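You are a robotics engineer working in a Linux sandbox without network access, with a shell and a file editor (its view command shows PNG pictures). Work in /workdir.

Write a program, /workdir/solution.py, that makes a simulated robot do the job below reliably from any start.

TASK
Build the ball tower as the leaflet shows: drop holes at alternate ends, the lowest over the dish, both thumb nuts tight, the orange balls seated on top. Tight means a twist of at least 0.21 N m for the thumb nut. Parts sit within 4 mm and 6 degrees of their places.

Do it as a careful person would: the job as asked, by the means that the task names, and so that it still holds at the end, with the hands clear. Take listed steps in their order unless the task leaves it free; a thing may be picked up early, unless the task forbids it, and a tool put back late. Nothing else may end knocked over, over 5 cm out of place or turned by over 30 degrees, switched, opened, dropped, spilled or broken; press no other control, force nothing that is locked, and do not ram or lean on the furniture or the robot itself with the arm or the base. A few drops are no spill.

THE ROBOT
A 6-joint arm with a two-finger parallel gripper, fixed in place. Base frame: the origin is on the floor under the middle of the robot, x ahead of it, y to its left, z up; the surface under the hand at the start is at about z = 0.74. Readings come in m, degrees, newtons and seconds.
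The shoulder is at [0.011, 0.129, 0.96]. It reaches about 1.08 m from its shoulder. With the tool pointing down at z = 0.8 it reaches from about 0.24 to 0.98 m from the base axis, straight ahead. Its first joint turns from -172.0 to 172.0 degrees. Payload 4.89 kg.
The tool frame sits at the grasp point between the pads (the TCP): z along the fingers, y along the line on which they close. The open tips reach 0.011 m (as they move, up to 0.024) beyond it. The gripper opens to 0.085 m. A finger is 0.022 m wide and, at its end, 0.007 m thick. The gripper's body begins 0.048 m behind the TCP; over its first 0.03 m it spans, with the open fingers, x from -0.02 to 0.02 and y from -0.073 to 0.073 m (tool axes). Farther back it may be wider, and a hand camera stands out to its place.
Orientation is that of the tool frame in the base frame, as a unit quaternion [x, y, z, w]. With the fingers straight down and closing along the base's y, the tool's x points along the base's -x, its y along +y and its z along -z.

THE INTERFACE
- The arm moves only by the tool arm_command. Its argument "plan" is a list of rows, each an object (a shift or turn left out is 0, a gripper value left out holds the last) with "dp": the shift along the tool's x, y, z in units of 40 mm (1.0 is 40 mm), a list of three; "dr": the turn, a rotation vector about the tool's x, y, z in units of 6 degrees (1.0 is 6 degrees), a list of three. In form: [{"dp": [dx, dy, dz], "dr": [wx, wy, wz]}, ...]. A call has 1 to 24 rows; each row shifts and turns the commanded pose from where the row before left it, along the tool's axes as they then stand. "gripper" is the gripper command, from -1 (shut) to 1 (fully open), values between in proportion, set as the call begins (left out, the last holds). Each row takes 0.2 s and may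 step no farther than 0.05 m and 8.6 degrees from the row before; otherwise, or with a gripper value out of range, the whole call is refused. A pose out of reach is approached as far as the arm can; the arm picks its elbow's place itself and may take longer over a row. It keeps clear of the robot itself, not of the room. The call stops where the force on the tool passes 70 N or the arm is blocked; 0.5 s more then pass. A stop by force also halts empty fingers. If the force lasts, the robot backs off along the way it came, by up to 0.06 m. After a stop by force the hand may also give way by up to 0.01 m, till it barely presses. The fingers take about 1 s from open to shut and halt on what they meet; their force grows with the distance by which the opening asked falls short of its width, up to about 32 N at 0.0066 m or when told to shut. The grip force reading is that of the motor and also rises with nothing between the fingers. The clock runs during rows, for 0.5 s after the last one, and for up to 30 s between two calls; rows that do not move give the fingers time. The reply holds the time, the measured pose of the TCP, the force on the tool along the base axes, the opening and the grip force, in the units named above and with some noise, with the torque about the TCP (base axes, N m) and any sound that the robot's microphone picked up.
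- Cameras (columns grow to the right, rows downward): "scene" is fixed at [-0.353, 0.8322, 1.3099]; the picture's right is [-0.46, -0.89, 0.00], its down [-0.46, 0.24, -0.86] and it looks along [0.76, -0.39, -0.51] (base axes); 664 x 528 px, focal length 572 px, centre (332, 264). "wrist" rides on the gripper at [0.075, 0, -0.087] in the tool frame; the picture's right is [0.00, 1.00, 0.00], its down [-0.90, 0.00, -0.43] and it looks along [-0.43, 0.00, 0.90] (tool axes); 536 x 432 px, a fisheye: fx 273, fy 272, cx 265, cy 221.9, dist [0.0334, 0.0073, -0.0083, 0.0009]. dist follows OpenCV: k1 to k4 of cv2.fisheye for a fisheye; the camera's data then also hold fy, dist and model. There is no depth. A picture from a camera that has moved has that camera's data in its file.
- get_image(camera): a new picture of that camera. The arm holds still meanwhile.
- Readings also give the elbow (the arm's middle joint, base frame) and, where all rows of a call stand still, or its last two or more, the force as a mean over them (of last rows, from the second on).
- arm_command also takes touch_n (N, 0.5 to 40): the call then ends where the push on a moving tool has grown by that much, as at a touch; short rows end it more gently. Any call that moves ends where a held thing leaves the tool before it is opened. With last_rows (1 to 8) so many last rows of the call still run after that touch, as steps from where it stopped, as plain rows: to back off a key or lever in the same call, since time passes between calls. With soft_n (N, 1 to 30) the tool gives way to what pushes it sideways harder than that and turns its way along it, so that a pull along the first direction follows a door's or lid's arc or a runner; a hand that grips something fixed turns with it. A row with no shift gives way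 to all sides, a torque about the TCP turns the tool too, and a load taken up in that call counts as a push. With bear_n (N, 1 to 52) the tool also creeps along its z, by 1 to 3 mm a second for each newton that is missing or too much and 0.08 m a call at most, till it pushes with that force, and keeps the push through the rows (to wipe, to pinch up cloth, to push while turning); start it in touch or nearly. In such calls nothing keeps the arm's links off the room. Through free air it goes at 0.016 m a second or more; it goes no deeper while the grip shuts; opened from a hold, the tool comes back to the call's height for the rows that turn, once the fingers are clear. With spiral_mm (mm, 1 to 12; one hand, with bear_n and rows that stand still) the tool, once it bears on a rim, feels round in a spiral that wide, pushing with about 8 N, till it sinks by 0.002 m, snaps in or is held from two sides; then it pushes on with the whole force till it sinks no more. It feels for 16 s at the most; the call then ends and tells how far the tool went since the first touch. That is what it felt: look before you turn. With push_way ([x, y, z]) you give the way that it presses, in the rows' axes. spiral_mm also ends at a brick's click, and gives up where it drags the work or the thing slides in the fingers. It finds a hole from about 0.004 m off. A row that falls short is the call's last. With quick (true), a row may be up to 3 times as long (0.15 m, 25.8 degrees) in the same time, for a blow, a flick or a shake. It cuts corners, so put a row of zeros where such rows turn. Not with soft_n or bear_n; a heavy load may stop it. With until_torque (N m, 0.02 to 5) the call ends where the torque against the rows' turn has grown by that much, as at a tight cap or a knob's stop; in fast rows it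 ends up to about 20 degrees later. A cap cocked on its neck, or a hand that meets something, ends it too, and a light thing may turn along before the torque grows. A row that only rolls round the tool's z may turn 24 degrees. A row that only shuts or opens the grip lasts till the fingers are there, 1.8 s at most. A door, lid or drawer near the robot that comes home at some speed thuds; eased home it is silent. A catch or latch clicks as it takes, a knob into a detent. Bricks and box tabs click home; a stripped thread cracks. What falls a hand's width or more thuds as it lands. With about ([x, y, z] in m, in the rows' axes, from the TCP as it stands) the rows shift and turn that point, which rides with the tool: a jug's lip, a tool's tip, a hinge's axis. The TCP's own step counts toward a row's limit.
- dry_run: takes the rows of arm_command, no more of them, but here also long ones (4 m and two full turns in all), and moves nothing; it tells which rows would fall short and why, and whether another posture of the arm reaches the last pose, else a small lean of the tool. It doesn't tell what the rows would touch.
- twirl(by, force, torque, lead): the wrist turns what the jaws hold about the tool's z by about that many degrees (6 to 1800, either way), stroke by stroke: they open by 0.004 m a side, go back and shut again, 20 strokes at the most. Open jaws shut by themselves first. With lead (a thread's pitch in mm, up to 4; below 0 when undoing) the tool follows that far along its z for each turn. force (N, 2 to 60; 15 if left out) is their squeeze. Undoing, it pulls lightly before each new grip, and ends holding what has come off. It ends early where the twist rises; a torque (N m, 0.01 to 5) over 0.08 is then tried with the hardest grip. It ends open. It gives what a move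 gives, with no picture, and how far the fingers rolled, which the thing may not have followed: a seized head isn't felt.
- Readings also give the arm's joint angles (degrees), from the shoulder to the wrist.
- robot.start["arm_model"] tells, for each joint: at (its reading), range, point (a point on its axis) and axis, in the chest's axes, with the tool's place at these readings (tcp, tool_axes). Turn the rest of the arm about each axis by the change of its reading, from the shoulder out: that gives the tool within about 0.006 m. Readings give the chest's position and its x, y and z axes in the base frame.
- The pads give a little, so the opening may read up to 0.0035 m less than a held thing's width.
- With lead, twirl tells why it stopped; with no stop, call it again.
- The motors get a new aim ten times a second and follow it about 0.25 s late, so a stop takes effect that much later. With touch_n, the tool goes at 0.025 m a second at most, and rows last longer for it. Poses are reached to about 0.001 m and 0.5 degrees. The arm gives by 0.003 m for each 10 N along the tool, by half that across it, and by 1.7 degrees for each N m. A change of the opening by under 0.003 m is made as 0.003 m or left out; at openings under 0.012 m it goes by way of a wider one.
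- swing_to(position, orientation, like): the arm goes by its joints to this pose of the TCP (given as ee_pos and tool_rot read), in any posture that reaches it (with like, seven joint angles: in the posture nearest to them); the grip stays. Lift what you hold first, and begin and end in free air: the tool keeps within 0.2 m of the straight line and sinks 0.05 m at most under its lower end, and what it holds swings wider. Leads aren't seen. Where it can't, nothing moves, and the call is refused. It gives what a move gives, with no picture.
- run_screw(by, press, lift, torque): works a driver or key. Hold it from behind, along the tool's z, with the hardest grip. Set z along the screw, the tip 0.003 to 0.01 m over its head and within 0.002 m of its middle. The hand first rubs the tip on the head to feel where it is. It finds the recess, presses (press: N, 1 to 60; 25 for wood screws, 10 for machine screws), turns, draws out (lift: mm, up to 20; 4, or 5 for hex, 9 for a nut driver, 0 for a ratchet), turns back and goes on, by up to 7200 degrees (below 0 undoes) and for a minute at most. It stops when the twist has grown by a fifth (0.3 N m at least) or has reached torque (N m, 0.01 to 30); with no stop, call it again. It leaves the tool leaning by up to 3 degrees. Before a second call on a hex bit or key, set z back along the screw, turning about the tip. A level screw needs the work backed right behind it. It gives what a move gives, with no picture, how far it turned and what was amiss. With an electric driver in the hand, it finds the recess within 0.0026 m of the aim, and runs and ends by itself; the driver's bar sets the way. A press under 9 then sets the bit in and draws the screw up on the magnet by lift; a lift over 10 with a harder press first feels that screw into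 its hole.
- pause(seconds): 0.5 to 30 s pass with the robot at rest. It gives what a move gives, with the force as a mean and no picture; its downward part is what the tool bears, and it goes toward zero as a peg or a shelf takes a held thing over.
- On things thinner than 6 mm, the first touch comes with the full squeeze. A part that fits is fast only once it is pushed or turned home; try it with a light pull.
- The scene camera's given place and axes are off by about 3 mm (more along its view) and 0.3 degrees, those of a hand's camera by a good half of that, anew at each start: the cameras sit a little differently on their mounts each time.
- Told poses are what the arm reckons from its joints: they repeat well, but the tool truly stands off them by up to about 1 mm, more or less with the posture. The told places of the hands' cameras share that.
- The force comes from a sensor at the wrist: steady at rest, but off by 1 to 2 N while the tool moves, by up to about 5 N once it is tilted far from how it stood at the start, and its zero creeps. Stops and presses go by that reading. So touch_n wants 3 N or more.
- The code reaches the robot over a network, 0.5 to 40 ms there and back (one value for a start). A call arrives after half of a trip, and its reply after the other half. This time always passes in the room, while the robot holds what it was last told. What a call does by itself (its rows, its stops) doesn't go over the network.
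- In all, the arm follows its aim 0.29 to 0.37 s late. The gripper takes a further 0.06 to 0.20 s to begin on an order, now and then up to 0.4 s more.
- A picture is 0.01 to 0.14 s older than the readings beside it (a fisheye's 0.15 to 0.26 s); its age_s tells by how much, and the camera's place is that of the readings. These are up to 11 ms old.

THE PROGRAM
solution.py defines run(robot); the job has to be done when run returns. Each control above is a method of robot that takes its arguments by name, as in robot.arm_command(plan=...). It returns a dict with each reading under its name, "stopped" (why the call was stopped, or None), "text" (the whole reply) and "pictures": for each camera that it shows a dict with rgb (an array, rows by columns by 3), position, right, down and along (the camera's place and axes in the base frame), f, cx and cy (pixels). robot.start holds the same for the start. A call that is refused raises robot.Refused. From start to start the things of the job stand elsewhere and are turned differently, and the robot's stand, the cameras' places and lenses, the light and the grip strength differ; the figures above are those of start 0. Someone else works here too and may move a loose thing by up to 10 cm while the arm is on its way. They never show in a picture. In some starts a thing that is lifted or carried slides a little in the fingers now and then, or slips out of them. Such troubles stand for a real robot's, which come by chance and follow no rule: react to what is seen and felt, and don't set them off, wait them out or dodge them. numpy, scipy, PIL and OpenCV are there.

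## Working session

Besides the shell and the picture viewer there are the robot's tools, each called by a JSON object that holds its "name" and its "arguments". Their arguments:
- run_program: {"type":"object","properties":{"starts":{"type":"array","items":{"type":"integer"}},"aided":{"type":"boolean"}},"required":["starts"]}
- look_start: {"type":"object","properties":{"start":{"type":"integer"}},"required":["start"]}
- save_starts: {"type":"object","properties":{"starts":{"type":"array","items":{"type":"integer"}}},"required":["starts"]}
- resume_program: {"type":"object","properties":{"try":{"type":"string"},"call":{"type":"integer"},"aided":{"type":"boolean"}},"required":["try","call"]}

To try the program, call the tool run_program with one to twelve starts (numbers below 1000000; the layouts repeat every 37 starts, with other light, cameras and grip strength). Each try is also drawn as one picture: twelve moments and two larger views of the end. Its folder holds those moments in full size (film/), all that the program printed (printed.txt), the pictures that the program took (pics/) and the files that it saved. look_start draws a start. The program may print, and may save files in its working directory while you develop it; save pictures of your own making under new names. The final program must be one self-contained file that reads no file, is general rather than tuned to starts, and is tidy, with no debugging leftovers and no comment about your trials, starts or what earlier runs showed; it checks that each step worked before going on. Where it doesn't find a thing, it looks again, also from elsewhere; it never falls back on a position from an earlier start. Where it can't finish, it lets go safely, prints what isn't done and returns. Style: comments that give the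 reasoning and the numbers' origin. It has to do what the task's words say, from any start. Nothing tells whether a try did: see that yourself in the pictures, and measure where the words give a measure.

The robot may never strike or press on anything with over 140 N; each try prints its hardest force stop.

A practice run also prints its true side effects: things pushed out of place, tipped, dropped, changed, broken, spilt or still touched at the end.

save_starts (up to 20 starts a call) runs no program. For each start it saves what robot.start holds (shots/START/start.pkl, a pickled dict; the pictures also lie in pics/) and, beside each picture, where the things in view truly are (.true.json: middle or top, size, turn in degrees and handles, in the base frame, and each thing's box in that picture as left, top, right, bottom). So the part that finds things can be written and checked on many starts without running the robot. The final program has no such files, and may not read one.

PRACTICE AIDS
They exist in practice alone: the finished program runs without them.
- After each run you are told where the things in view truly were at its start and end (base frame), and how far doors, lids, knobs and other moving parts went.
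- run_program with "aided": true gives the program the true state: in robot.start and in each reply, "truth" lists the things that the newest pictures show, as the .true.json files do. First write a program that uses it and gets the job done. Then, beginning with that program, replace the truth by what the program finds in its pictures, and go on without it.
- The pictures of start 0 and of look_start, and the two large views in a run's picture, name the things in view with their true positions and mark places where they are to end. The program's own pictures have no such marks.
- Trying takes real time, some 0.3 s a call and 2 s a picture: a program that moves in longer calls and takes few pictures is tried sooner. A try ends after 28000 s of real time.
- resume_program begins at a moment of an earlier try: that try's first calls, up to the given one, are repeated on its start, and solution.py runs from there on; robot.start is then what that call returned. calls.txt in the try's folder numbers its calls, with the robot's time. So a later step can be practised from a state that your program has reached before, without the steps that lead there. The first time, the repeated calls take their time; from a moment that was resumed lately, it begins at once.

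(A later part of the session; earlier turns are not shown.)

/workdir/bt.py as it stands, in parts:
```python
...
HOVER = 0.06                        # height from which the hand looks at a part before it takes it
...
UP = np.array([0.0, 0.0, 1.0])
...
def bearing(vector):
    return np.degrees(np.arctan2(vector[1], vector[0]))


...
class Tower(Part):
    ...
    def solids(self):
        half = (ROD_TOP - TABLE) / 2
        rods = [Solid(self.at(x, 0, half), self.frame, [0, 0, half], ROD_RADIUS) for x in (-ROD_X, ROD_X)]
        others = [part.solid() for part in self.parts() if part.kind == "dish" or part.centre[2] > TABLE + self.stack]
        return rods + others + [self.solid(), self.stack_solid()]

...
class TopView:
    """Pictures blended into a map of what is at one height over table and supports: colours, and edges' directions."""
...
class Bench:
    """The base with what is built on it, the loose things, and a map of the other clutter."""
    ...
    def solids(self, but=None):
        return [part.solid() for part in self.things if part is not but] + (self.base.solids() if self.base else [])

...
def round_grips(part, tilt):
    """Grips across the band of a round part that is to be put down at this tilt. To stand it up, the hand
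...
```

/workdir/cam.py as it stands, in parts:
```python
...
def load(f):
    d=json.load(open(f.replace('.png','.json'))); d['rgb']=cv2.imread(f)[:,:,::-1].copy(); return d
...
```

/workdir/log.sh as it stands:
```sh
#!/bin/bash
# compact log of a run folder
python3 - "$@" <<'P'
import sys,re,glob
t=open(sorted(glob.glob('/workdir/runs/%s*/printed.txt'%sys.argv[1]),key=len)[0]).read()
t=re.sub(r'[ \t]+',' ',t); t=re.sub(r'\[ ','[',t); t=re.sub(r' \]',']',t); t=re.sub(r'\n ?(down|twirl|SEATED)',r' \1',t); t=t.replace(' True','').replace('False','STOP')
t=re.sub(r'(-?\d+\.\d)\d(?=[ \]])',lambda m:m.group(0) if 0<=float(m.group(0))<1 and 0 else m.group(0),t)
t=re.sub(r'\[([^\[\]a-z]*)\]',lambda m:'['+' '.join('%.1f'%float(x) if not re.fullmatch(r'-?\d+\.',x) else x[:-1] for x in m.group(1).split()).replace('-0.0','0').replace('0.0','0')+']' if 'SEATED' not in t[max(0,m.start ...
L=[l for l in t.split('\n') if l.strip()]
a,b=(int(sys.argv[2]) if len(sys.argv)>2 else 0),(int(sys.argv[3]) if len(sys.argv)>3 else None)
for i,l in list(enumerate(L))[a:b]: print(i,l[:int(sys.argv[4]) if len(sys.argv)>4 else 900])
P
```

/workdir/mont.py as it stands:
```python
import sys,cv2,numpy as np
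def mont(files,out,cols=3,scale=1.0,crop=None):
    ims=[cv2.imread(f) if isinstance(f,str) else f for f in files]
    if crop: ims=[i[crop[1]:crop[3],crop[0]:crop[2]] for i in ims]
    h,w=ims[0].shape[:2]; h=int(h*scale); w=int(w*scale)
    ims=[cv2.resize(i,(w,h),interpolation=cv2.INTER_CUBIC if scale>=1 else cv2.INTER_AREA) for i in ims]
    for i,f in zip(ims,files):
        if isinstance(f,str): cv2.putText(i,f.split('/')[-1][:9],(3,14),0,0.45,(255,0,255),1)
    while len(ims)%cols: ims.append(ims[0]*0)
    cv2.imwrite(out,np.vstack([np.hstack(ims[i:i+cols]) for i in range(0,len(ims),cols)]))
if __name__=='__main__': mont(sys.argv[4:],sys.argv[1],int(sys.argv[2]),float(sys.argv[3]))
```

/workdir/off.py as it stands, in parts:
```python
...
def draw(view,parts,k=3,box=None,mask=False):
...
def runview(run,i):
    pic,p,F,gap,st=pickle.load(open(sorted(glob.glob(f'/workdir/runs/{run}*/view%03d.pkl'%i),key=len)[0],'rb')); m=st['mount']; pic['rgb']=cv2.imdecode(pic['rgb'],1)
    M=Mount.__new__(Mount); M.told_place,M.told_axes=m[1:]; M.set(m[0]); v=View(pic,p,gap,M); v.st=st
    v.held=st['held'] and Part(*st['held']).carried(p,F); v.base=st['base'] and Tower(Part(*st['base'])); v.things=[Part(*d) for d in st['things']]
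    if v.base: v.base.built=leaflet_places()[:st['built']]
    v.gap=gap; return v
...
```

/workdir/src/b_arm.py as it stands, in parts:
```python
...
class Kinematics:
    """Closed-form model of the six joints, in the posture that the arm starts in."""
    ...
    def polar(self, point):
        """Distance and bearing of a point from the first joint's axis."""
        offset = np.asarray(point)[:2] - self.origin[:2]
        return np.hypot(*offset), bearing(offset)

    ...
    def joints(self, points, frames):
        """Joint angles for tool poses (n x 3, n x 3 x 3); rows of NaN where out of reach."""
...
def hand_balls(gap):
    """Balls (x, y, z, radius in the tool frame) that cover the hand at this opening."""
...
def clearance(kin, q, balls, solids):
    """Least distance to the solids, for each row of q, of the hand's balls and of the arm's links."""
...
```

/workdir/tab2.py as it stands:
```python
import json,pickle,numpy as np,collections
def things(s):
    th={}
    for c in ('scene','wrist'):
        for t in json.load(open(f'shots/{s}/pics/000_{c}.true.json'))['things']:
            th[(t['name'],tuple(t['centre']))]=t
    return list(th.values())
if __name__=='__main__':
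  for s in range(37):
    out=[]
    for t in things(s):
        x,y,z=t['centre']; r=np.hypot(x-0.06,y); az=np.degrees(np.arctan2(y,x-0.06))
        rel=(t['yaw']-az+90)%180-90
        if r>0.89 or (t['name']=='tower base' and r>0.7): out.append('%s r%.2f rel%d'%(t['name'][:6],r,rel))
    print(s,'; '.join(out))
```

```bash
cd /workdir; cat lg.sh; echo; cut -c1-500 runs/056_start74/printed.txt | grep -v '^ *$' | tail -22
```

```text
#!/bin/bash
# only the eventful lines of a run
./log.sh $1 0 400 2000 | python3 -c "
import sys,re
n=int('${2:-420}')
for l in sys.stdin:
    big=[m for m in re.findall(r'held [\d.]+ \[([^\]]*)\]',l) if max(abs(float(x)) for x in m.split())>2.2]
    if re.search(r'MISHAP|FAILED|heard|missing|gone|level|put|\[the|on rod|base \[|DONE',l) or big:
        l=re.sub(r'held ([\d.]+) \[([^\]]*)\] \[([^\]]*)\]',lambda m:m.group(0) if max(abs(float(x)) for x in (m.group(2)+' '+m.group(3)).split())>2.2 else 'h'+m.group(1),l)
        l=re.sub(r' down [-\d.]+ \[[^\]]*\](?! STOP)','',l); l=re.sub(r'settle \d \[[^\]]*\] [-\d.]+','st',l); l=re.sub(r'array|ease \[[^\]]*\]','',l)
        print(re.sub(' +',' ',l.rstrip())[:n])
"

survey [-0.06  1.74 -3.43 -0.03  0.06  0.  ] lea92 lea89 boa96 red95 yel93 blu90 gre77 bar93 fun95 dis92 nut92 nut89 bal90 bal88 spa87 spa87 spa87 spa86 spa86 spa84 spa84 spaL100 | t138 c86 v41
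take dish 0 [12.  0.] 0.82 [-0.47  0.61] gap 47.6 40.1 held 0.53 [ 0.06  0.59 -0.26] [ 0.12 -0.14  0.03] low 414 153 held 0.65 [ 0.   -0.01  0.06] [-0.11 -0.17 -0.03] sight 0.83 [-0.65  0.31] rest 0.51 | t209 c104 v44
 SEATED dish 0.89/1.0  | t215 c107 v45
take spacer 0 [0. 0.] 0.65 [-0.73  0.23] gap 17.6 35.3 held 0.69 [-0.99  0.62  0.  ] [-0.12  0.03 -0.  ] low 40 124 held 0.61 [-0.    0.12 -0.06] [-0.09 -0.    0.  ] sight 0.78 [0.56 0.06] 0.76 settle 0 [-0.05 -0.05] 0.0 
   down 27.34 [-0.09 -0.14  0.22] True 
   down -2.86 [-0.16  0.18  0.31] True 
 SEATED spacer 0.66/0.8  | t252 c126 v49
take spacer 0 [0. 0.] 0.54 [-0.55  0.16] gap 17.6 39.6 held 0.72 [-0.97  0.5  -0.  ] [-0.06 -0.04  0.  ] low 66 122 held 0.65 [-0.01  0.03  0.03] [-0.19 -0.02  0.  ] sight 0.68 [-0.   0.1] 0.77 settle 0 [-0.02 -0.08] 0.0 
   down 27.85 [-0.07  0.06  0.07] True 
   down -4.15 [0.13 0.04 0.41] True 
 SEATED spacer 0.56/0.6  | t290 c145 v53
take red 0 [6. 0.] 0.88 [ 0.49 -0.04] gap 33.9 43.1 held 0.5 [-0.02  0.62  0.14] [-0.01  0.07  0.03] low 243 171 held 0.48 [ 0. -0. -0.] [0.02 0.09 0.01] held 0.48 [-0.01  0.03  0.19] [ 0.    0.07 -0.02] sight 0.82 [ 0.26 -0.93] 0.83 settle 5 [-0.07  0.02] -0.16 
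   down 162.14 [-0.26  0.72  3.27] True 
   down 117.94 [ 0.72 -0.26  2.61] True 
   down 77.64 [ 0.91 -0.33  1.99] True 
   down 41.44 [0.38 0.15 0.09] False held 0.09 [ 1.19 -0.27  2.72] [ 0.02 21.53  0.03] level [-15.97 -15.24   0.  ] -95.86 Trying again, since the red has swung too far in the fingers.
MISHAP | t359 c176 v58
tower (0.2860021696163646, array([197.19, 403.99,   0.  ])) tower (0.26168288269347295, array([128.54, 361.45,   0.  ])) tower (0.20236767123641305, array([-0.82,  0.35,  0.  ])) FAILED the tower's base is nowhere to be seen | t429 c217 v78
put 2.27 | t451 c225 v79
FAILED the tower's base is nowhere to be seen cpu 62
```

```bash
cd /workdir && cut -c1-520 runs/056_start121/printed.txt | grep -v '^ *$' | tail -22; echo ======; cut -c1-520 runs/056_start86/printed.txt | grep -v '^ *$' | tail -16
```

```text
   down 27.04 [0.71 0.15 1.08] True 
   down -2.36 [-0.01 -0.3   1.08] True 
 SEATED spacer 0.50/1.2  | t619 c293 v67
take blue 0 [18.  0.] 0.81 [0.62 0.16] gap 34.0 28.0 held 0.87 [-0.14  0.23 -0.64] [-0.03  0.32 -0.01] held 0.85 [-0.17  0.03 -0.03] [-0.06 -0.03 -0.  ] held 0.87 [-0.09 -0.05  0.06] [0.1  0.1  0.03] sight 0.73 [-0.34  0.33] 0.69 settle 1 [-0.08  0.09] 0.05 
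   down 50.37 [-0.47 -0.18  1.14] False held 0.73 [5.26 0.07 3.63] [-0.05 -5.49  0.04] level [-3.76 -4.24  0.  ] -0.85 
   down 53.39 [ 1.24  0.74 -5.83] False held 0.63 [5.94 0.02 6.96] [-0.11 -5.96  0.15] level [-4.55 -4.23  0.  ] 1.04 held 0.68 [-15.44   0.6    4.26] [ -1.27 -18.06   0.23] LOST at [0.48 0.41 1.06] Trying again, since the blue is not in the fingers.
MISHAP | t668 c324 v74
tower (0.5542812444891027, array([-49.01,  79.6 ,   0.  ])) gone funnel 0.05 | t711 c341 v81
missing ramp 1 [(array([521.09, 645.42, 757.  ]), 90, 0.37, 143)] | t711 c341 v81
inspect blue [521.09 645.42 757.  ] 90 0.37 4 -> (array([522.97, 644.38, 757.  ]), -90, 0.12) | t746 c354 v85
missing funnel 1 [(array([120.46, 794.72, 754.  ]), 180, 0.44, 0), (array([322.91, 832.48, 766.  ]), 90, 0.35, 0)] | t746 c354 v85
inspect funnel [120.46 794.72 754.  ] 180 0.44 4 -> (array([113.69, 801.4 , 766.  ]), 90, 0.19) | t780 c365 v89
inspect funnel [322.91 832.48 766.  ] 90 0.35 4 -> (array([309.95, 846.33, 766.  ]), 90, 0.17) | t812 c376 v93
missing funnel 1 [(array([133.46, 806.02, 766.  ]), 90, 0.46, 0), (array([322.91, 832.48, 766.  ]), 90, 0.35, 0)] | t812 c376 v93
inspect funnel [133.46 806.02 766.  ] 90 0.46 4 -> (array([130.19, 803.  , 766.  ]), 90, 0.14) | t849 c387 v97
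 SEATED blue 0.12/0.4 0.19/1.6 0.15/0.3 0.22/2.5  | t849 c387 v97
missing ramp 1 [] | t894 c415 v110
missing funnel 1 [(array([271.82, 549.13, 759.37]), 53, 0.66, 207), (array([-143.33, 1058.76,  759.37]), 53, 0.36, 0)] | t894 c415 v110
inspect funnel [271.82 549.13 759.37] 53 0.66 4 -> (array([271.71, 549.34, 759.37]), 53, 0.55) | t930 c424 v114
missing ramp 1 [] | t1001 c478 v140
FAILED no blue is to be seen | t1001 c478 v140
FAILED no blue is to be seen cpu 109
======
take nut 0 [0. 0.] 0.77 [-0.08  0.21] gap 28.1 34.9 held 0.67 [-0.11  0.4   0.  ] [ 0.13  0.19 -0.  ] low 205 127 held 0.59 [ 0.01 -0.08  0.19] [-0.08  0.13  0.  ] sight 0.74 [-1.22  1.48] 0.53 settle 0 [0.1  0.28] -0.0 
   down -0.1 [-0.35  0.28  0.8 ] False 
  twirl 1050.0 1.82 None 
  twirl 900.0 -0.18 None 
  twirl 228.0 -0.38 the twist at the wrist rose to the torque asked for 
 SEATED nut 0.61/1.0  | t1804 c670 v158
take ball 0 [0. 0.] 0.73 [ 0.05 -1.03] gap 18.7 29.3 held 0.64 [0.01 0.29 0.01] [-0.02  0.   -0.  ] low 287 133 held 0.62 [-0.01  0.09  0.06] [-0.01 -0.01  0.  ] sight 0.8 [-0.01 -0.03] rest 0.64 | t1841 c686 v161
 SEATED ball 0.73/0.2  | t1845 c689 v162
take ball 0 [0. 0.] 0.74 [ 0.34 -0.05] gap 18.7 33.9 held 0.69 [-0.02  0.37  0.  ] [-0.02  0.   -0.  ] low 337 118 held 0.72 [-0.    0.05 -2.45] [-0.   -0.01  0.  ] sight 0.65 [0.05 0.03] rest 1.44 | t1882 c705 v165
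 SEATED ball 0.67/0.4  | t1886 c708 v166
take funnel 0 [-12.   0.] 0.77 [ 0.57 -1.66] gap 52.0 36.0 held 0.62 [-0.27  0.34  0.06] [ 0.08 -0.16 -0.02] [heard: thud] LOST at [0.62 0.45 1.06] Trying again, since the funnel is not in the fingers.
MISHAP | t1904 c717 v168
tower (0.6850652292887942, array([ 0.05, -0.39,  0.  ])) missing funnel 1 [(array([701.25, 538.33, 759.37]), 53, 0.6, 166), (array([842.74, 882.55, 754.  ]), 180, 0.43, 14), (array([815.81, 804.92, 754.  ]), 0, 0.43, 15)] | t1935 c734 v175
inspect funnel [701.25 538.33 759.37] 53 0.6 4 -> (array([701.06, 538.63, 759.37]), 53, 0.53) | t1962 c744 v179
FAILED the funnel lies where the hand cannot get at it | t1962 c744 v179
FAILED the funnel lies where the hand cannot get at it cpu 112
```

```bash
cd /workdir && cat > t/s1.py <<'E'
import sys; sys.path.insert(0,'/workdir')
from off import *
# usage: s1.py RUN "[views]" [cols] [what: h b t]
run=sys.argv[1]; ims=[]; what=sys.argv[4] if len(sys.argv)>4 else ''
for i in eval(sys.argv[2]):
    v=runview(run,i); parts=([v.held] if v.held and 'h' in what else [])+([v.base] if 'b' in what else [])+(v.things if 't' in what else [])
    im=draw(v,parts,1); cv2.putText(im,str(i),(5,20),0,.7,(255,0,255),2); ims.append(im); print(i,(v.tcp*1000).round(),np.degrees(np.arcsin(v.frame[2,:2])).round(1),round(v.gap*1000,1))
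mont(ims,'v/a.png',int(sys.argv[3]) if len(sys.argv)>3 else 3)
E
python3 t/s1.py 056_start74 "[55,56,57,58,59,60,61,62,63]" 3 h; sed -n 160,182p runs/056_start74/calls.txt | tr '\n' ';'
```

```text
55 [541.  76. 826.] [6.1 0.4] 33.9
56 [ 561.  454. 1023.] [6.2 0.3] 33.9
57 [ 496.  392. 1023.] [ 5.9 -0. ] 33.9
58 [530. 421. 854.] [ 7.  -0.1] 33.9
59 [ 513.  411. 1025.] [ 0.1 -0. ] 33.9
60 [ 541.  409. 1051.] [ 0.1 -0.2] 33.9
61 [ 543.  437. 1025.] [ 0.  -0.1] 33.9
62 [ 514.  439. 1050.] [0.  0.2] 33.9
63 [ 572.  371. 1060.] [-0.1 -0.1] 33.9
160 319.8 s get_image;161 322.4 s arm_command;162 324.3 s arm_command;163 326.2 s arm_command;164 328.1 s arm_command;165 330.0 s arm_command;166 331.9 s arm_command;167 334.4 s arm_command;168 338.7 s arm_command;169 343.0 s arm_command;170 346.5 s arm_command;171 350.0 s arm_command;172 353.1 s arm_command;173 354.2 s arm_command;174 355.3 s arm_command;175 355.3 s get_image;176 359.2 s arm_command;177 362.9 s arm_command;178 367.0 s arm_command;179 367.0 s get_image;180 371.1 s arm_command;181 371.2 s get_image;182 375.3 s arm_command;
```

View /workdir/v/a.png

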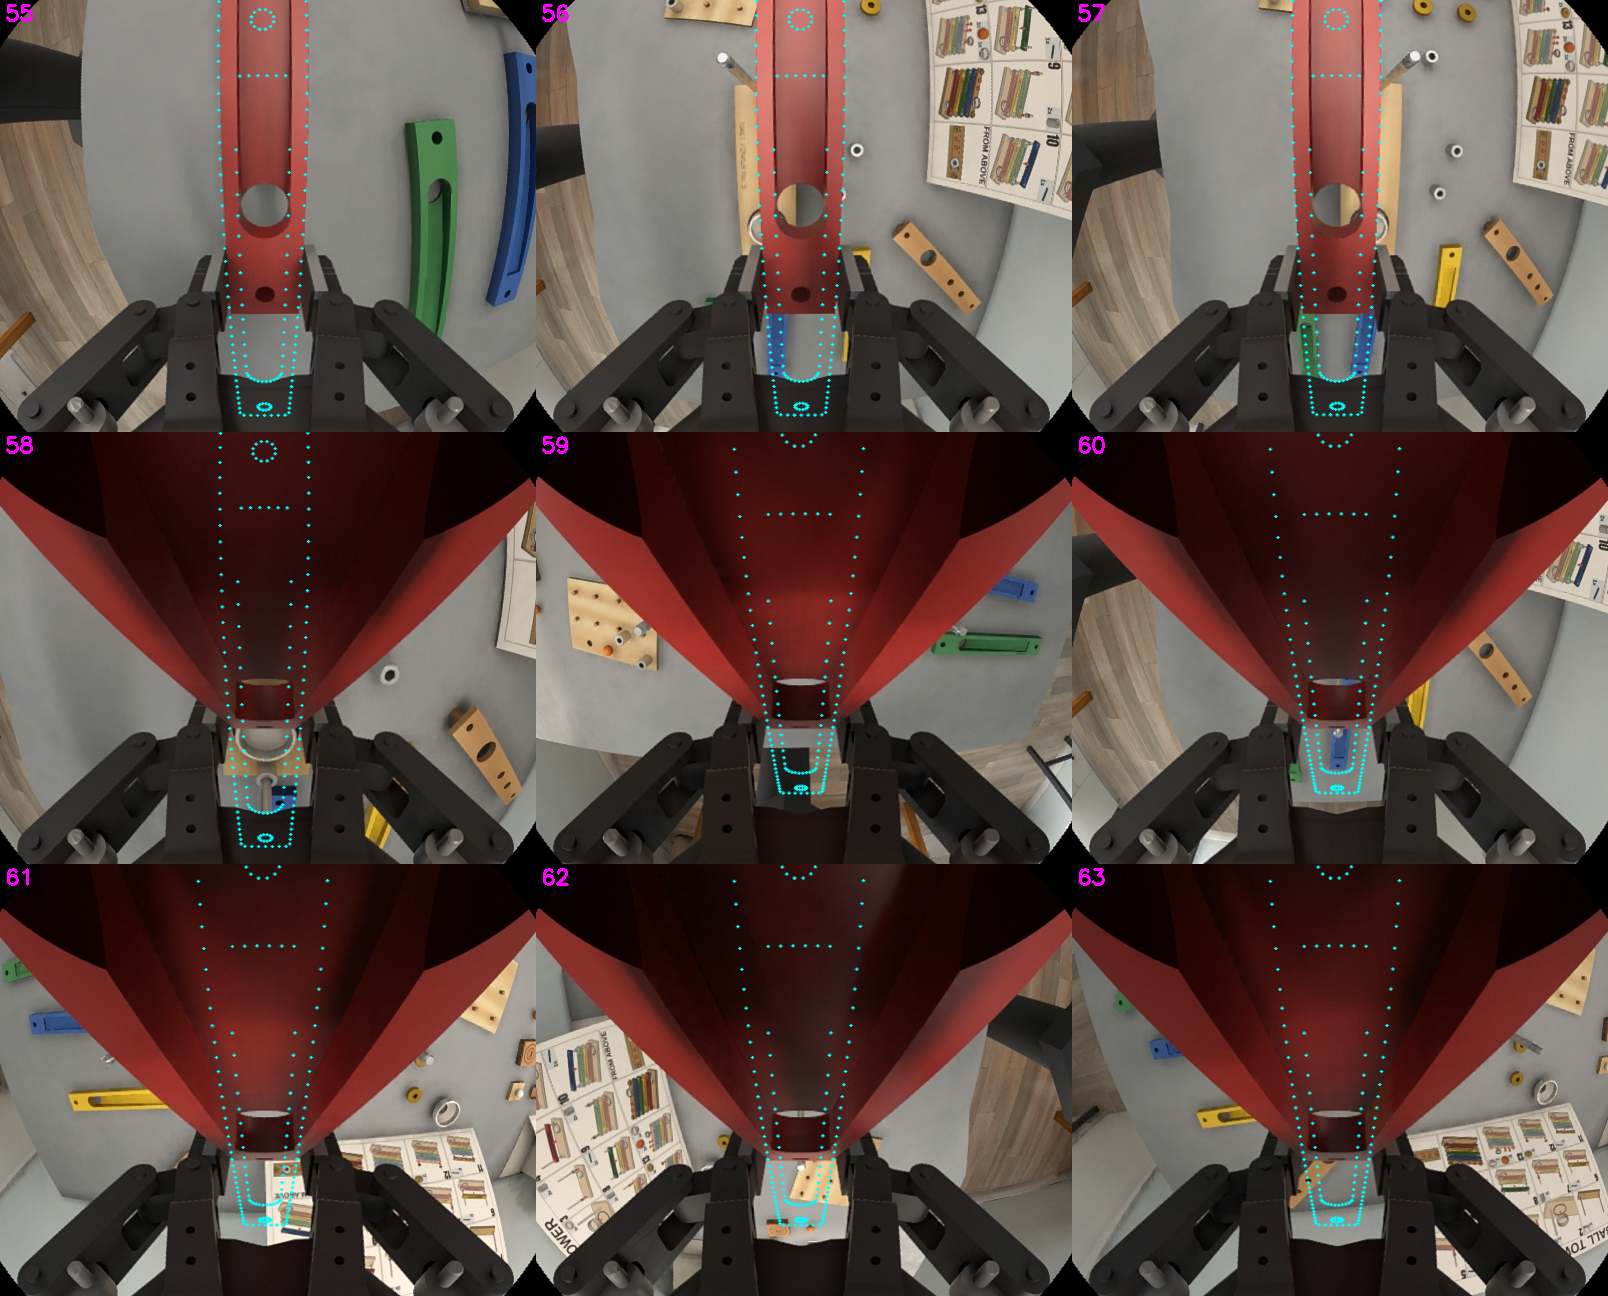

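```bash
cd /workdir && python3 t/s1.py 056_start121 "[68,69,70,71,72,73,74,75,76]" 3 hb; sed -n 308,328p runs/056_start121/calls.txt | tr '\n' ';'; grep -ho "take \(red\|yellow\|green\|blue\|bar\) 0 [^h]*held [0-9.]*" runs/05[0136]*/printed.txt | awk '{print $2,$NF}' | sort | awk '{a[$1]=a[$1]" "$2} END{for(k in a) print k, substr(a[k],1,130)}'
```

```text
68 [673. 481. 827.] [17.8  0.1] 50.0
69 [674. 482. 826.] [18.3  0.6] 34.0
70 [ 491.  393. 1025.] [17.9  0.3] 34.0
71 [ 555.  456. 1023.] [17.9  0.6] 34.0
72 [523. 425. 981.] [17.9  0.9] 34.0
73 [522. 428. 983.] [23.3  0.3] 34.0
74 [ 478.  407. 1027.] [30.   0.7] 34.4
75 [ 526.  392. 1025.] [-0.2  0.2] 84.8
76 [ 554.  393. 1024.] [0.3 0.2] 84.8
308 648.1 s arm_command;309 649.9 s arm_command;310 651.8 s arm_command;311 652.8 s arm_command;312 653.8 s arm_command;313 653.8 s get_image;314 655.6 s arm_command;315 657.1 s arm_command;316 658.1 s arm_command;317 659.0 s arm_command;318 659.1 s get_image;319 661.1 s arm_command;320 663.1 s arm_command;321 665.0 s arm_command;322 665.0 s get_image;323 666.7 s arm_command;324 667.7 s arm_command;325 669.3 s arm_command;326 670.5 s arm_command;327 675.3 s arm_command;328 680.0 s arm_command;red  0.5 0.52 0.63 0.66 0.69 0.7 0.71 0.72 0.72 0.72 0.73 0.74 0.74 0.74 0.74 0.75 0.75 0.75 0.75 0.76 0.76 0.77 0.77 0.78 0.78 0.79 0
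yellow  0.68 0.69 0.74 0.74 0.75 0.76 0.77 0.77 0.77 0.77 0.77 0.79 0.79 0.8 0.8 0.8 0.8 0.81 0.81 0.81 0.81 0.81 0.81 0.81 0.81 0.81 0.8
green  0.55 0.59 0.65 0.68 0.69 0.69 0.7 0.7 0.7 0.71 0.72 0.72 0.73 0.73 0.73 0.74 0.74 0.74 0.74 0.75 0.75 0.75 0.75 0.75 0.75 0.76 0.
blue  0.33 0.66 0.68 0.69 0.69 0.71 0.71 0.71 0.72 0.72 0.72 0.73 0.74 0.74 0.74 0.75 0.75 0.75 0.75 0.75 0.75 0.76 0.76 0.76 0.76 0.76
bar  0.52 0.53 0.56 0.56 0.56 0.57 0.57 0.57 0.58 0.59 0.59 0.59 0.59 0.6 0.6 0.6 0.6 0.6 0.61 0.61 0.62 0.62 0.63 0.63 0.63 0.64 0.64
```

View /workdir/v/a.png

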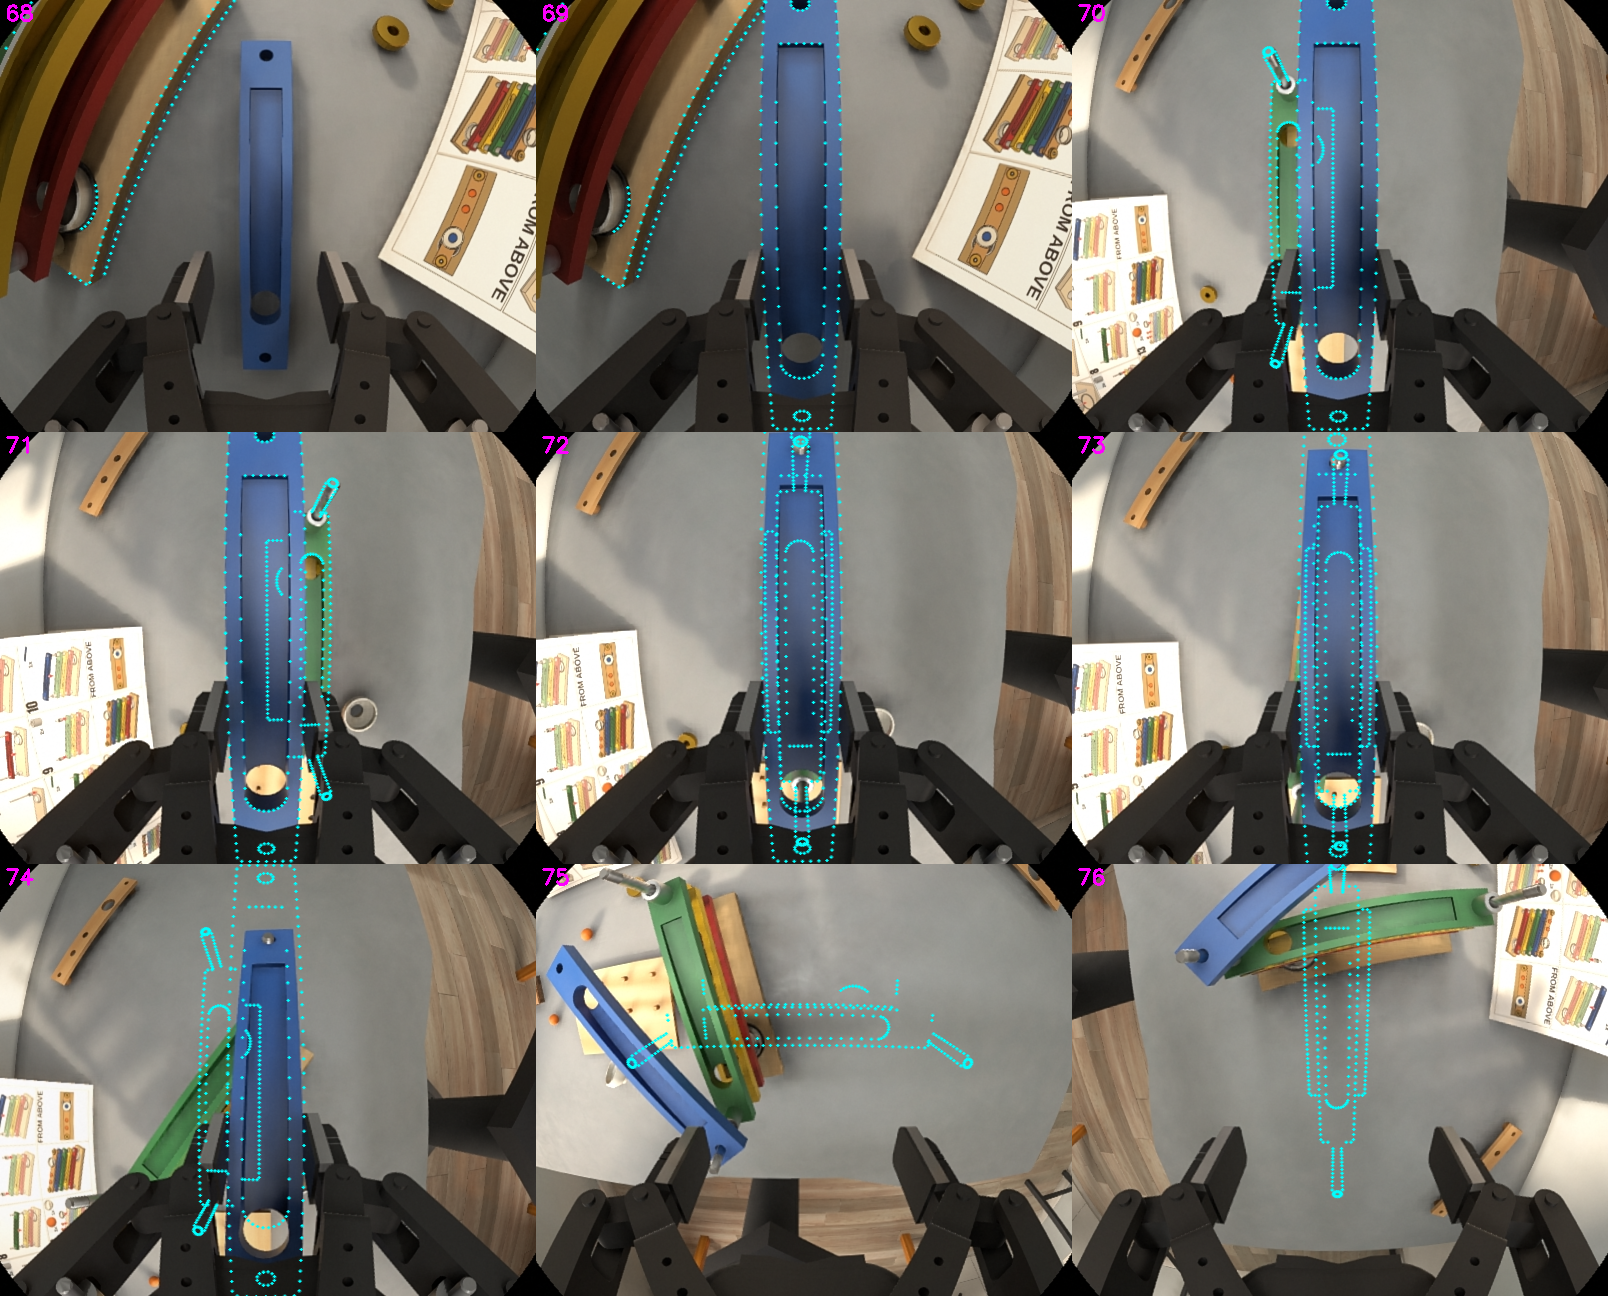

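```bash
cd /workdir && python3 - <<'E'
import re,glob
import numpy as np
N=0; rows=[]
for f in sorted(glob.glob('runs/05[0136]_*/printed.txt')):
    t=open(f).read()
    for m in re.finditer(r'take (red|yellow|green|blue|bar) 0 (.*?)(?=\ntake |\Z)',t,re.S):
        b=m.group(2)
        D=re.findall(r'down ([-\d.]+) \[([^\]]*)\] (True|False)',b)
        if not D: continue
        N+=1
        H={'red':177,'yellow':138,'green':99,'blue':60,'bar':45}[m.group(1)]
        D=[(round(float(h)-H,1),round(float(F.split()[2]),1),a[0]) for h,F,a in D]
        rows.append(D)
        if 'level' in b:
            L=re.findall(r'level \[([^\]]*)\] ([-\d.]+)',b)
            print(f[5:-12],m.group(1),b[:12].split(']')[0],[d for d in D if d[0]>-H+3][:7],[(round(float(np.linalg.norm([float(x) for x in l.split()])),1),float(z)) for l,z in L],'MISHAP' in b)
print(N)
first=np.array([D[0][1] for D in rows if D[0][2]=='T']); print('first',np.percentile(first,[0,5,25,50,75,90,95,100]))
mid=np.array([d[1] for D in rows for d in D[1:-1] if d[2]=='T']); print('mid',np.percentile(mid,[0,5,25,50,75,90,95,98,100]))
E
```

```text
050_start51 green [0. 0. [(-15.4, -0.2, 'T'), (-15.3, -0.6, 'T'), (-59.4, -0.1, 'T')] [(0.4, -16.25)] False
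050_start52 bar [-6.  0. [(-15.8, 0.2, 'T'), (-41.1, 1.0, 'F')] [(0.1, -45.57)] False
050_start55 green [0. 0. [(-15.1, 0.2, 'T'), (-23.4, -2.8, 'F'), (-15.3, -0.2, 'T'), (-58.3, 0.3, 'T')] [(3.1, -17.21)] False
050_start56 red [0. 0. [(-15.5, -0.1, 'T'), (-59.3, -0.1, 'T'), (-98.5, -0.1, 'T'), (-119.0, -0.7, 'F'), (-154.7, 1.2, 'T')] [(0.3, -118.66)] False
050_start58 red [6. 0. [(-15.2, 0.0, 'T'), (-25.8, 0.6, 'F'), (-15.5, -0.8, 'T'), (-58.9, -0.2, 'T'), (-95.6, 0.3, 'F'), (-126.6, -0.2, 'T'), (-166.8, -0.3, 'T')] [(3.2, -19.14), (3.0, -89.45)] False
050_start58 blue [6. 0. [(-15.4, 0.3, 'T'), (-25.2, 1.2, 'F'), (-15.0, -0.4, 'T')] [(3.6, -18.0)] False
051_start101 red [18.  0. [(-13.4, 1.2, 'F'), (-15.7, -0.1, 'T'), (-26.9, 0.3, 'F'), (-27.2, 0.9, 'F'), (-16.1, -0.5, 'T'), (-60.0, -0.3, 'T'), (-100.5, -0.5, 'T')] [(5.0, -3.06), (3.0, -19.98), (3.1, -19.66), (0.5, -156.94), (0.3, -156.7), (0.2, -158.38), (0.3, -159.52), (3.6, -2.47), (3.5, -2.71), (0.9, 1.1), (0.9, -0.68), (3.8, -0.87), (3.8, -1.85), (0.3, 0.76), (0.6, 1.12), (0.5, 0.77), (0.8, -67.75), (0.1, -65.26), (0.1, -64.42), (0.5, -66.51), (0.2, -63.96), (0.3, -64.46), (4.0, -1.23), (3.6, -2.59), (0.2, 0.34), (0.5, 0.62)] True
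051_start101 red [6. 0. [(-15.1, -0.5, 'T'), (-25.2, 0.7, 'F'), (-56.7, 0.1, 'T'), (-96.0, -0.0, 'T'), (-136.4, 0.1, 'T')] [(3.1, -18.65)] False
051_start101 yellow [12.  0. [(-15.0, 0.0, 'T'), (-20.0, -0.1, 'F'), (-14.9, 0.3, 'T'), (-58.8, 1.0, 'T'), (-98.9, 1.6, 'T')] [(2.9, -13.95)] False
051_start102 green [0. 0. [(-15.0, 0.1, 'T'), (-55.8, 0.6, 'F'), (-91.4, 0.4, 'T')] [(0.3, -55.47)] False
051_start104 green [0. 0. [(-14.5, 0.2, 'T'), (-55.2, -0.5, 'F'), (-91.0, 0.8, 'T')] [(0.3, -54.2)] False
051_start104 blue [6. 0. [(-16.0, 0.5, 'T'), (-25.4, 0.9, 'F'), (-20.9, -0.3, 'F'), (-14.7, -0.3, 'T'), (-25.3, 1.1, 'F'), (-15.4, -0.5, 'T')] [(3.1, -18.54), (2.4, -15.97), (3.3, -19.01)] False
051_start78 red [6. 0. [(-14.9, 0.4, 'T'), (-24.8, 0.2, 'F'), (-15.3, -1.1, 'T'), (-58.7, 1.8, 'T'), (-99.7, 0.0, 'T'), (-139.9, 0.3, 'T')] [(3.5, -18.02)] False
051_start78 yellow [6. 0. [(-8.6, 1.0, 'F'), (1.5, -0.4, 'T'), (-15.2, -0.1, 'T'), (-25.1, 0.9, 'F'), (-15.7, -0.7, 'T'), (-59.6, -0.3, 'T'), (-99.2, -0.1, 'T')] [(4.6, 0.27), (3.5, -18.38)] False
051_start97 red [6. 0. [(-15.4, 0.5, 'T'), (-25.0, 1.3, 'F'), (-15.1, -0.2, 'T'), (-59.5, 0.4, 'T'), (-99.2, -0.2, 'T'), (-139.1, 0.1, 'T')] [(3.0, -19.14)] False
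051_start97 yellow [-6.  0. [(-0.0, 0.4, 'F'), (1.5, -0.6, 'T'), (-0.1, 1.3, 'F'), (1.6, -0.2, 'T'), (0.1, 1.1, 'F'), (1.8, -0.1, 'T'), (-15.9, 0.9, 'T')] [(0.4, 1.19), (0.6, 1.14), (0.5, 0.94), (0.6, 0.98), (0.6, 1.16), (0.5, 1.08)] False
051_start97 green [0. 0. [(-15.5, 0.1, 'T'), (-24.3, 1.1, 'F'), (-15.1, -0.3, 'T'), (-58.8, -0.1, 'T')] [(3.3, -18.19)] False
051_start97 bar [0. 0. [(-1.4, -0.6, 'F'), (1.3, -0.3, 'T'), (-15.5, -0.1, 'T')] [(0.4, -0.79)] False
053_start103 green [0. 0. [(-15.2, 0.1, 'T'), (-52.5, 0.0, 'F'), (-88.9, 0.1, 'T')] [(0.2, -52.43)] False
053_start109 green [0. 0. [(-15.9, 0.1, 'T'), (-59.9, 0.1, 'T'), (-86.8, -0.2, 'F')] [(0.1, -86.38)] False
053_start110 red [6. 0. [(-15.1, 0.9, 'T'), (-15.2, 0.4, 'T'), (-14.9, 0.7, 'T'), (-58.7, 0.3, 'T'), (-98.5, 1.6, 'T'), (-138.4, 0.9, 'T')] [(0.6, -16.23), (0.6, -16.44)] False
053_start110 bar [-32.   0. [(-10.0, -0.2, 'F'), (2.3, -0.5, 'T'), (-5.1, -1.3, 'F'), (-16.2, 0.8, 'T')] [(4.6, 0.28), (2.8, 1.65)] False
053_start145 green [0. 0. [(-15.4, 0.1, 'T'), (-25.1, 0.9, 'F'), (-57.2, 0.2, 'T')] [(2.5, -20.05)] False
053_start82 red [0. 0. [(-16.0, -0.1, 'T'), (-15.4, -0.2, 'T'), (-59.6, 0.3, 'T'), (-98.7, 0.2, 'T'), (-137.4, 1.2, 'T')] [(0.7, -15.75)] False
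053_start82 yellow [18.  0. [(-14.9, 0.1, 'T'), (-15.2, 2.4, 'T'), (-59.8, 1.9, 'T'), (-100.2, -0.0, 'T')] [(0.9, -14.69)] False
053_start82 green [0. 0. [(-15.6, 0.2, 'T'), (-24.9, 1.4, 'F'), (-15.1, -0.4, 'T'), (-21.0, -0.1, 'F'), (-15.5, -0.3, 'T'), (-59.2, -0.0, 'T')] [(3.5, -18.21), (2.1, -16.89)] False
053_start99 red [6. 0. [(-15.6, 0.1, 'T'), (-25.1, 0.9, 'F'), (-15.7, -0.8, 'T'), (-59.1, 0.0, 'T'), (-98.8, 0.0, 'T'), (-139.4, -0.0, 'T')] [(3.4, -18.41)] False
056_start121 blue [18.  0. [(-9.6, 1.1, 'F'), (-6.6, -5.8, 'F')] [(5.7, -0.85), (6.2, 1.04)] True
056_start135 green [32.  0. [(-9.4, -0.1, 'F'), (2.6, -0.5, 'T'), (-14.9, -0.2, 'T'), (-59.3, -0.1, 'T')] [(4.6, 1.38)] False
056_start74 red [6. 0. [(-14.9, 3.3, 'T'), (-59.1, 2.6, 'T'), (-99.4, 2.0, 'T'), (-135.6, 0.1, 'F')] [(22.1, -95.86)] True
056_start75 red [6. 0. [(-15.5, -0.3, 'T'), (-54.4, -0.5, 'F'), (-91.3, -0.4, 'T'), (-131.6, -0.1, 'T'), (-172.1, -0.3, 'T')] [(0.2, -54.5)] False
056_start75 blue [0. 0. [(-8.9, 1.0, 'F'), (-15.7, 0.7, 'T'), (-26.1, 1.3, 'F'), (-26.0, 0.6, 'F'), (-26.2, 1.1, 'F'), (-56.7, 0.5, 'T')] [(3.3, -3.38), (3.2, -19.6), (3.0, -20.14), (3.0, -20.09)] False
056_start76 green [0. 0. [(-15.5, 0.6, 'T'), (-58.9, 0.5, 'T'), (-89.6, -0.4, 'F')] [(0.6, -89.89)] False
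056_start77 green [0. 0. [(-15.1, 0.1, 'T'), (-25.9, 1.7, 'F'), (-57.1, 0.0, 'T'), (-95.9, 0.9, 'T')] [(2.8, -20.04)] False
056_start80 green [0. 0. [(-15.4, -0.4, 'T'), (-50.9, -0.9, 'F'), (-87.3, -0.5, 'T')] [(0.2, -50.57)] False
056_start81 green [0. 0. [(-15.3, -0.1, 'T'), (-49.3, -1.3, 'F'), (-60.4, 0.1, 'F'), (-95.3, 0.1, 'T')] [(0.0, -48.94), (0.8, -58.3)] False
056_start83 red [6. 0. [(-15.9, 0.5, 'T'), (-52.3, 0.2, 'F'), (-87.2, 0.2, 'T'), (-127.7, 0.2, 'T'), (-154.4, -0.4, 'F')] [(1.0, -50.77), (0.5, -153.89)] False
056_start86 green [0. 0. [(-15.2, 0.2, 'T'), (-50.0, -0.5, 'F'), (-85.9, 0.4, 'T')] [(0.3, -49.39)] False
176
first [-0.9   -0.465 -0.1    0.1    0.3    0.53   0.8    3.3  ]
mid [-1.7  -0.6  -0.2   0.1   0.4   1.    1.6   1.98  2.6 ]
```

```bash
cd /workdir && cat > t/b1.py <<'E'
import sys,pickle,glob; sys.path.insert(0,'/workdir')
from off import *
def bench(run,i):
    s=int(run.split('start')[1]); st=pickle.load(open('shots/%d/start.pkl'%(s%37),'rb')); kin=Kinematics(st)
    v=runview(run,i); b=Bench(kin); b.base=v.base; b.things=v.things
    b.map=TopView.__new__(TopView); b.map.supports=(); b.map.corner,b.map.cell,b.map.height,b.room_map,b.table_spots=pickle.load(open('runs/%s/map.pkl'%run,'rb'))
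    return b,kin,v
E
python3 - <<'E'
import sys; sys.path.insert(0,'/workdir/t')
from b1 import *
b,kin,v=bench('056_start86',180)
print([(p.name,p.centre,round(p.tilt),round(bearing(p.frame[:,2]))) for p in b.things], b.base.origin, b.base.yaw)
p=[p for p in b.things if p.kind=='funnel'][0]; print(kin.polar(p.centre))
G=round_grips(p,0)
for g in G:
    if g.opening<g.width+.01: continue
    q=kin.joints(g.point,g.frame); q2=kin.joints(g.point+HOVER*UP,g.frame)
    print(round(bearing(np.cross(g.frame[:,1],-UP))),round(np.degrees(np.arcsin(g.frame[2,0]))), 'unreach' if np.isnan(q[0,0]) else (q[0].round(), (np.array(clearance(kin,q,hand_balls(g.opening),b.solids(but=p)))*1000).round().ravel(), np.isnan(q2[0,0])))
E
python3 t/s1.py 056_start86 "[167,168,176,177,178,179]" 3 ht
```

```text
[('leaflet', array([0.63, 0.65, 0.74]), 0, 0), ('leaflet', array([0.22, 1.05, 0.74]), 0, 0), ('board', array([0.42, 0.54, 0.74]), 0, 0), ('funnel', array([0.7 , 0.54, 0.76]), 53, -46)] [0.73 0.37 0.74] -133.62475365735548
(np.float64(0.8374337549498787), np.float64(40.04807096404866))
-46 65 (array([ 46.,  73.,  48., 117., 155., -85.]), array([-22.,  14.]), np.False_)
-46 58 (array([ 45.,  70.,  50., 119., 148., -88.]), array([-19.,  28.]), np.False_)
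-46 52 (array([ 44.,  68.,  51., 120., 142., -90.]), array([-16.,  40.]), np.False_)
-46 45 (array([ 43.,  66.,  53., 120., 135., -92.]), array([-13.,  52.]), np.False_)
-46 38 (array([ 41.,  64.,  54., 120., 128., -94.]), array([-11.,  61.]), np.False_)
-46 30 (array([ 39.,  62.,  54., 120., 120., -96.]), array([-9., 41.]), np.False_)
-46 20 (array([ 36.,  61.,  55., 118., 110., -98.]), array([-7., 21.]), np.False_)
-46 10 (array([  33.,   60.,   54.,  116.,  100., -101.]), array([-6., 12.]), np.False_)
-46 0 (array([  30.,   60.,   53.,  113.,   90., -104.]), array([-5., 15.]), np.False_)
-46 -10 (array([  27.,   60.,   52.,  109.,   80., -107.]), array([-13.,  14.]), np.False_)
-46 -20 (array([  25.,   62.,   50.,  104.,   71., -111.]), array([-28.,   1.]), np.False_)
-46 -26 (array([  23.,   63.,   48.,  101.,   66., -113.]), array([-36., -18.]), np.False_)
-46 -32 (array([  22.,   65.,   46.,   97.,   61., -116.]), array([-42., -32.]), np.False_)
-46 -38 (array([  20.,   67.,   43.,   92.,   56., -120.]), array([-49., -36.]), np.False_)
-46 -45 (array([  19.,   69.,   39.,   85.,   50., -124.]), array([-53., -32.]), np.False_)
-46 -52 (array([  18.,   73.,   34.,   77.,   45., -129.]), array([-56., -29.]), np.False_)
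134 65 (array([16., 83., 17., 54., 37., 38.]), array([-58., -10.]), np.False_)
134 58 (array([17., 76., 28., 68., 41., 45.]), array([-53., -20.]), np.False_)
134 52 (array([18., 73., 34., 77., 45., 51.]), array([-56., -29.]), np.False_)
134 45 (array([19., 69., 39., 85., 50., 56.]), array([-53., -32.]), np.False_)
134 38 (array([20., 67., 43., 92., 56., 60.]), array([-49., -36.]), np.False_)
134 30 (array([22., 64., 46., 98., 62., 65.]), array([-35., -29.]), np.False_)
134 20 (array([ 25.,  62.,  50., 104.,  71.,  69.]), array([-7.,  1.]), np.False_)
134 10 (array([ 27.,  60.,  52., 109.,  80.,  73.]), array([-6., 14.]), np.False_)
134 0 (array([ 30.,  60.,  53., 113.,  90.,  76.]), array([-5., 15.]), np.False_)
134 -10 (array([ 33.,  60.,  54., 116., 100.,  79.]), array([-6., 12.]), np.False_)
134 -20 (array([ 36.,  61.,  55., 118., 110.,  82.]), array([-7., 21.]), np.False_)
134 -26 (array([ 38.,  62.,  55., 119., 116.,  83.]), array([-8., 32.]), np.False_)
134 -32 (array([ 40.,  63.,  54., 120., 122.,  85.]), array([-10.,  46.]), np.False_)
134 -38 (array([ 41.,  64.,  54., 120., 128.,  86.]), array([-11.,  61.]), np.False_)
134 -45 (array([ 43.,  66.,  53., 120., 135.,  88.]), array([-13.,  52.]), np.False_)
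134 -52 (array([ 44.,  68.,  51., 120., 142.,  90.]), array([-16.,  40.]), np.False_)
167 [620. 457. 835.] [-12.1  -0.2] 67.6
168 [619. 456. 834.] [-11.8   0.1] 52.0
176 [688. 525. 839.] [0.4 0.1] 85.3
177 [716. 524. 840.] [-0.2 -0. ] 85.3
178 [715. 553. 839.] [ 0.1 -0. ] 85.3
179 [687. 552. 839.] [-0.4 -0.3] 85.3
```

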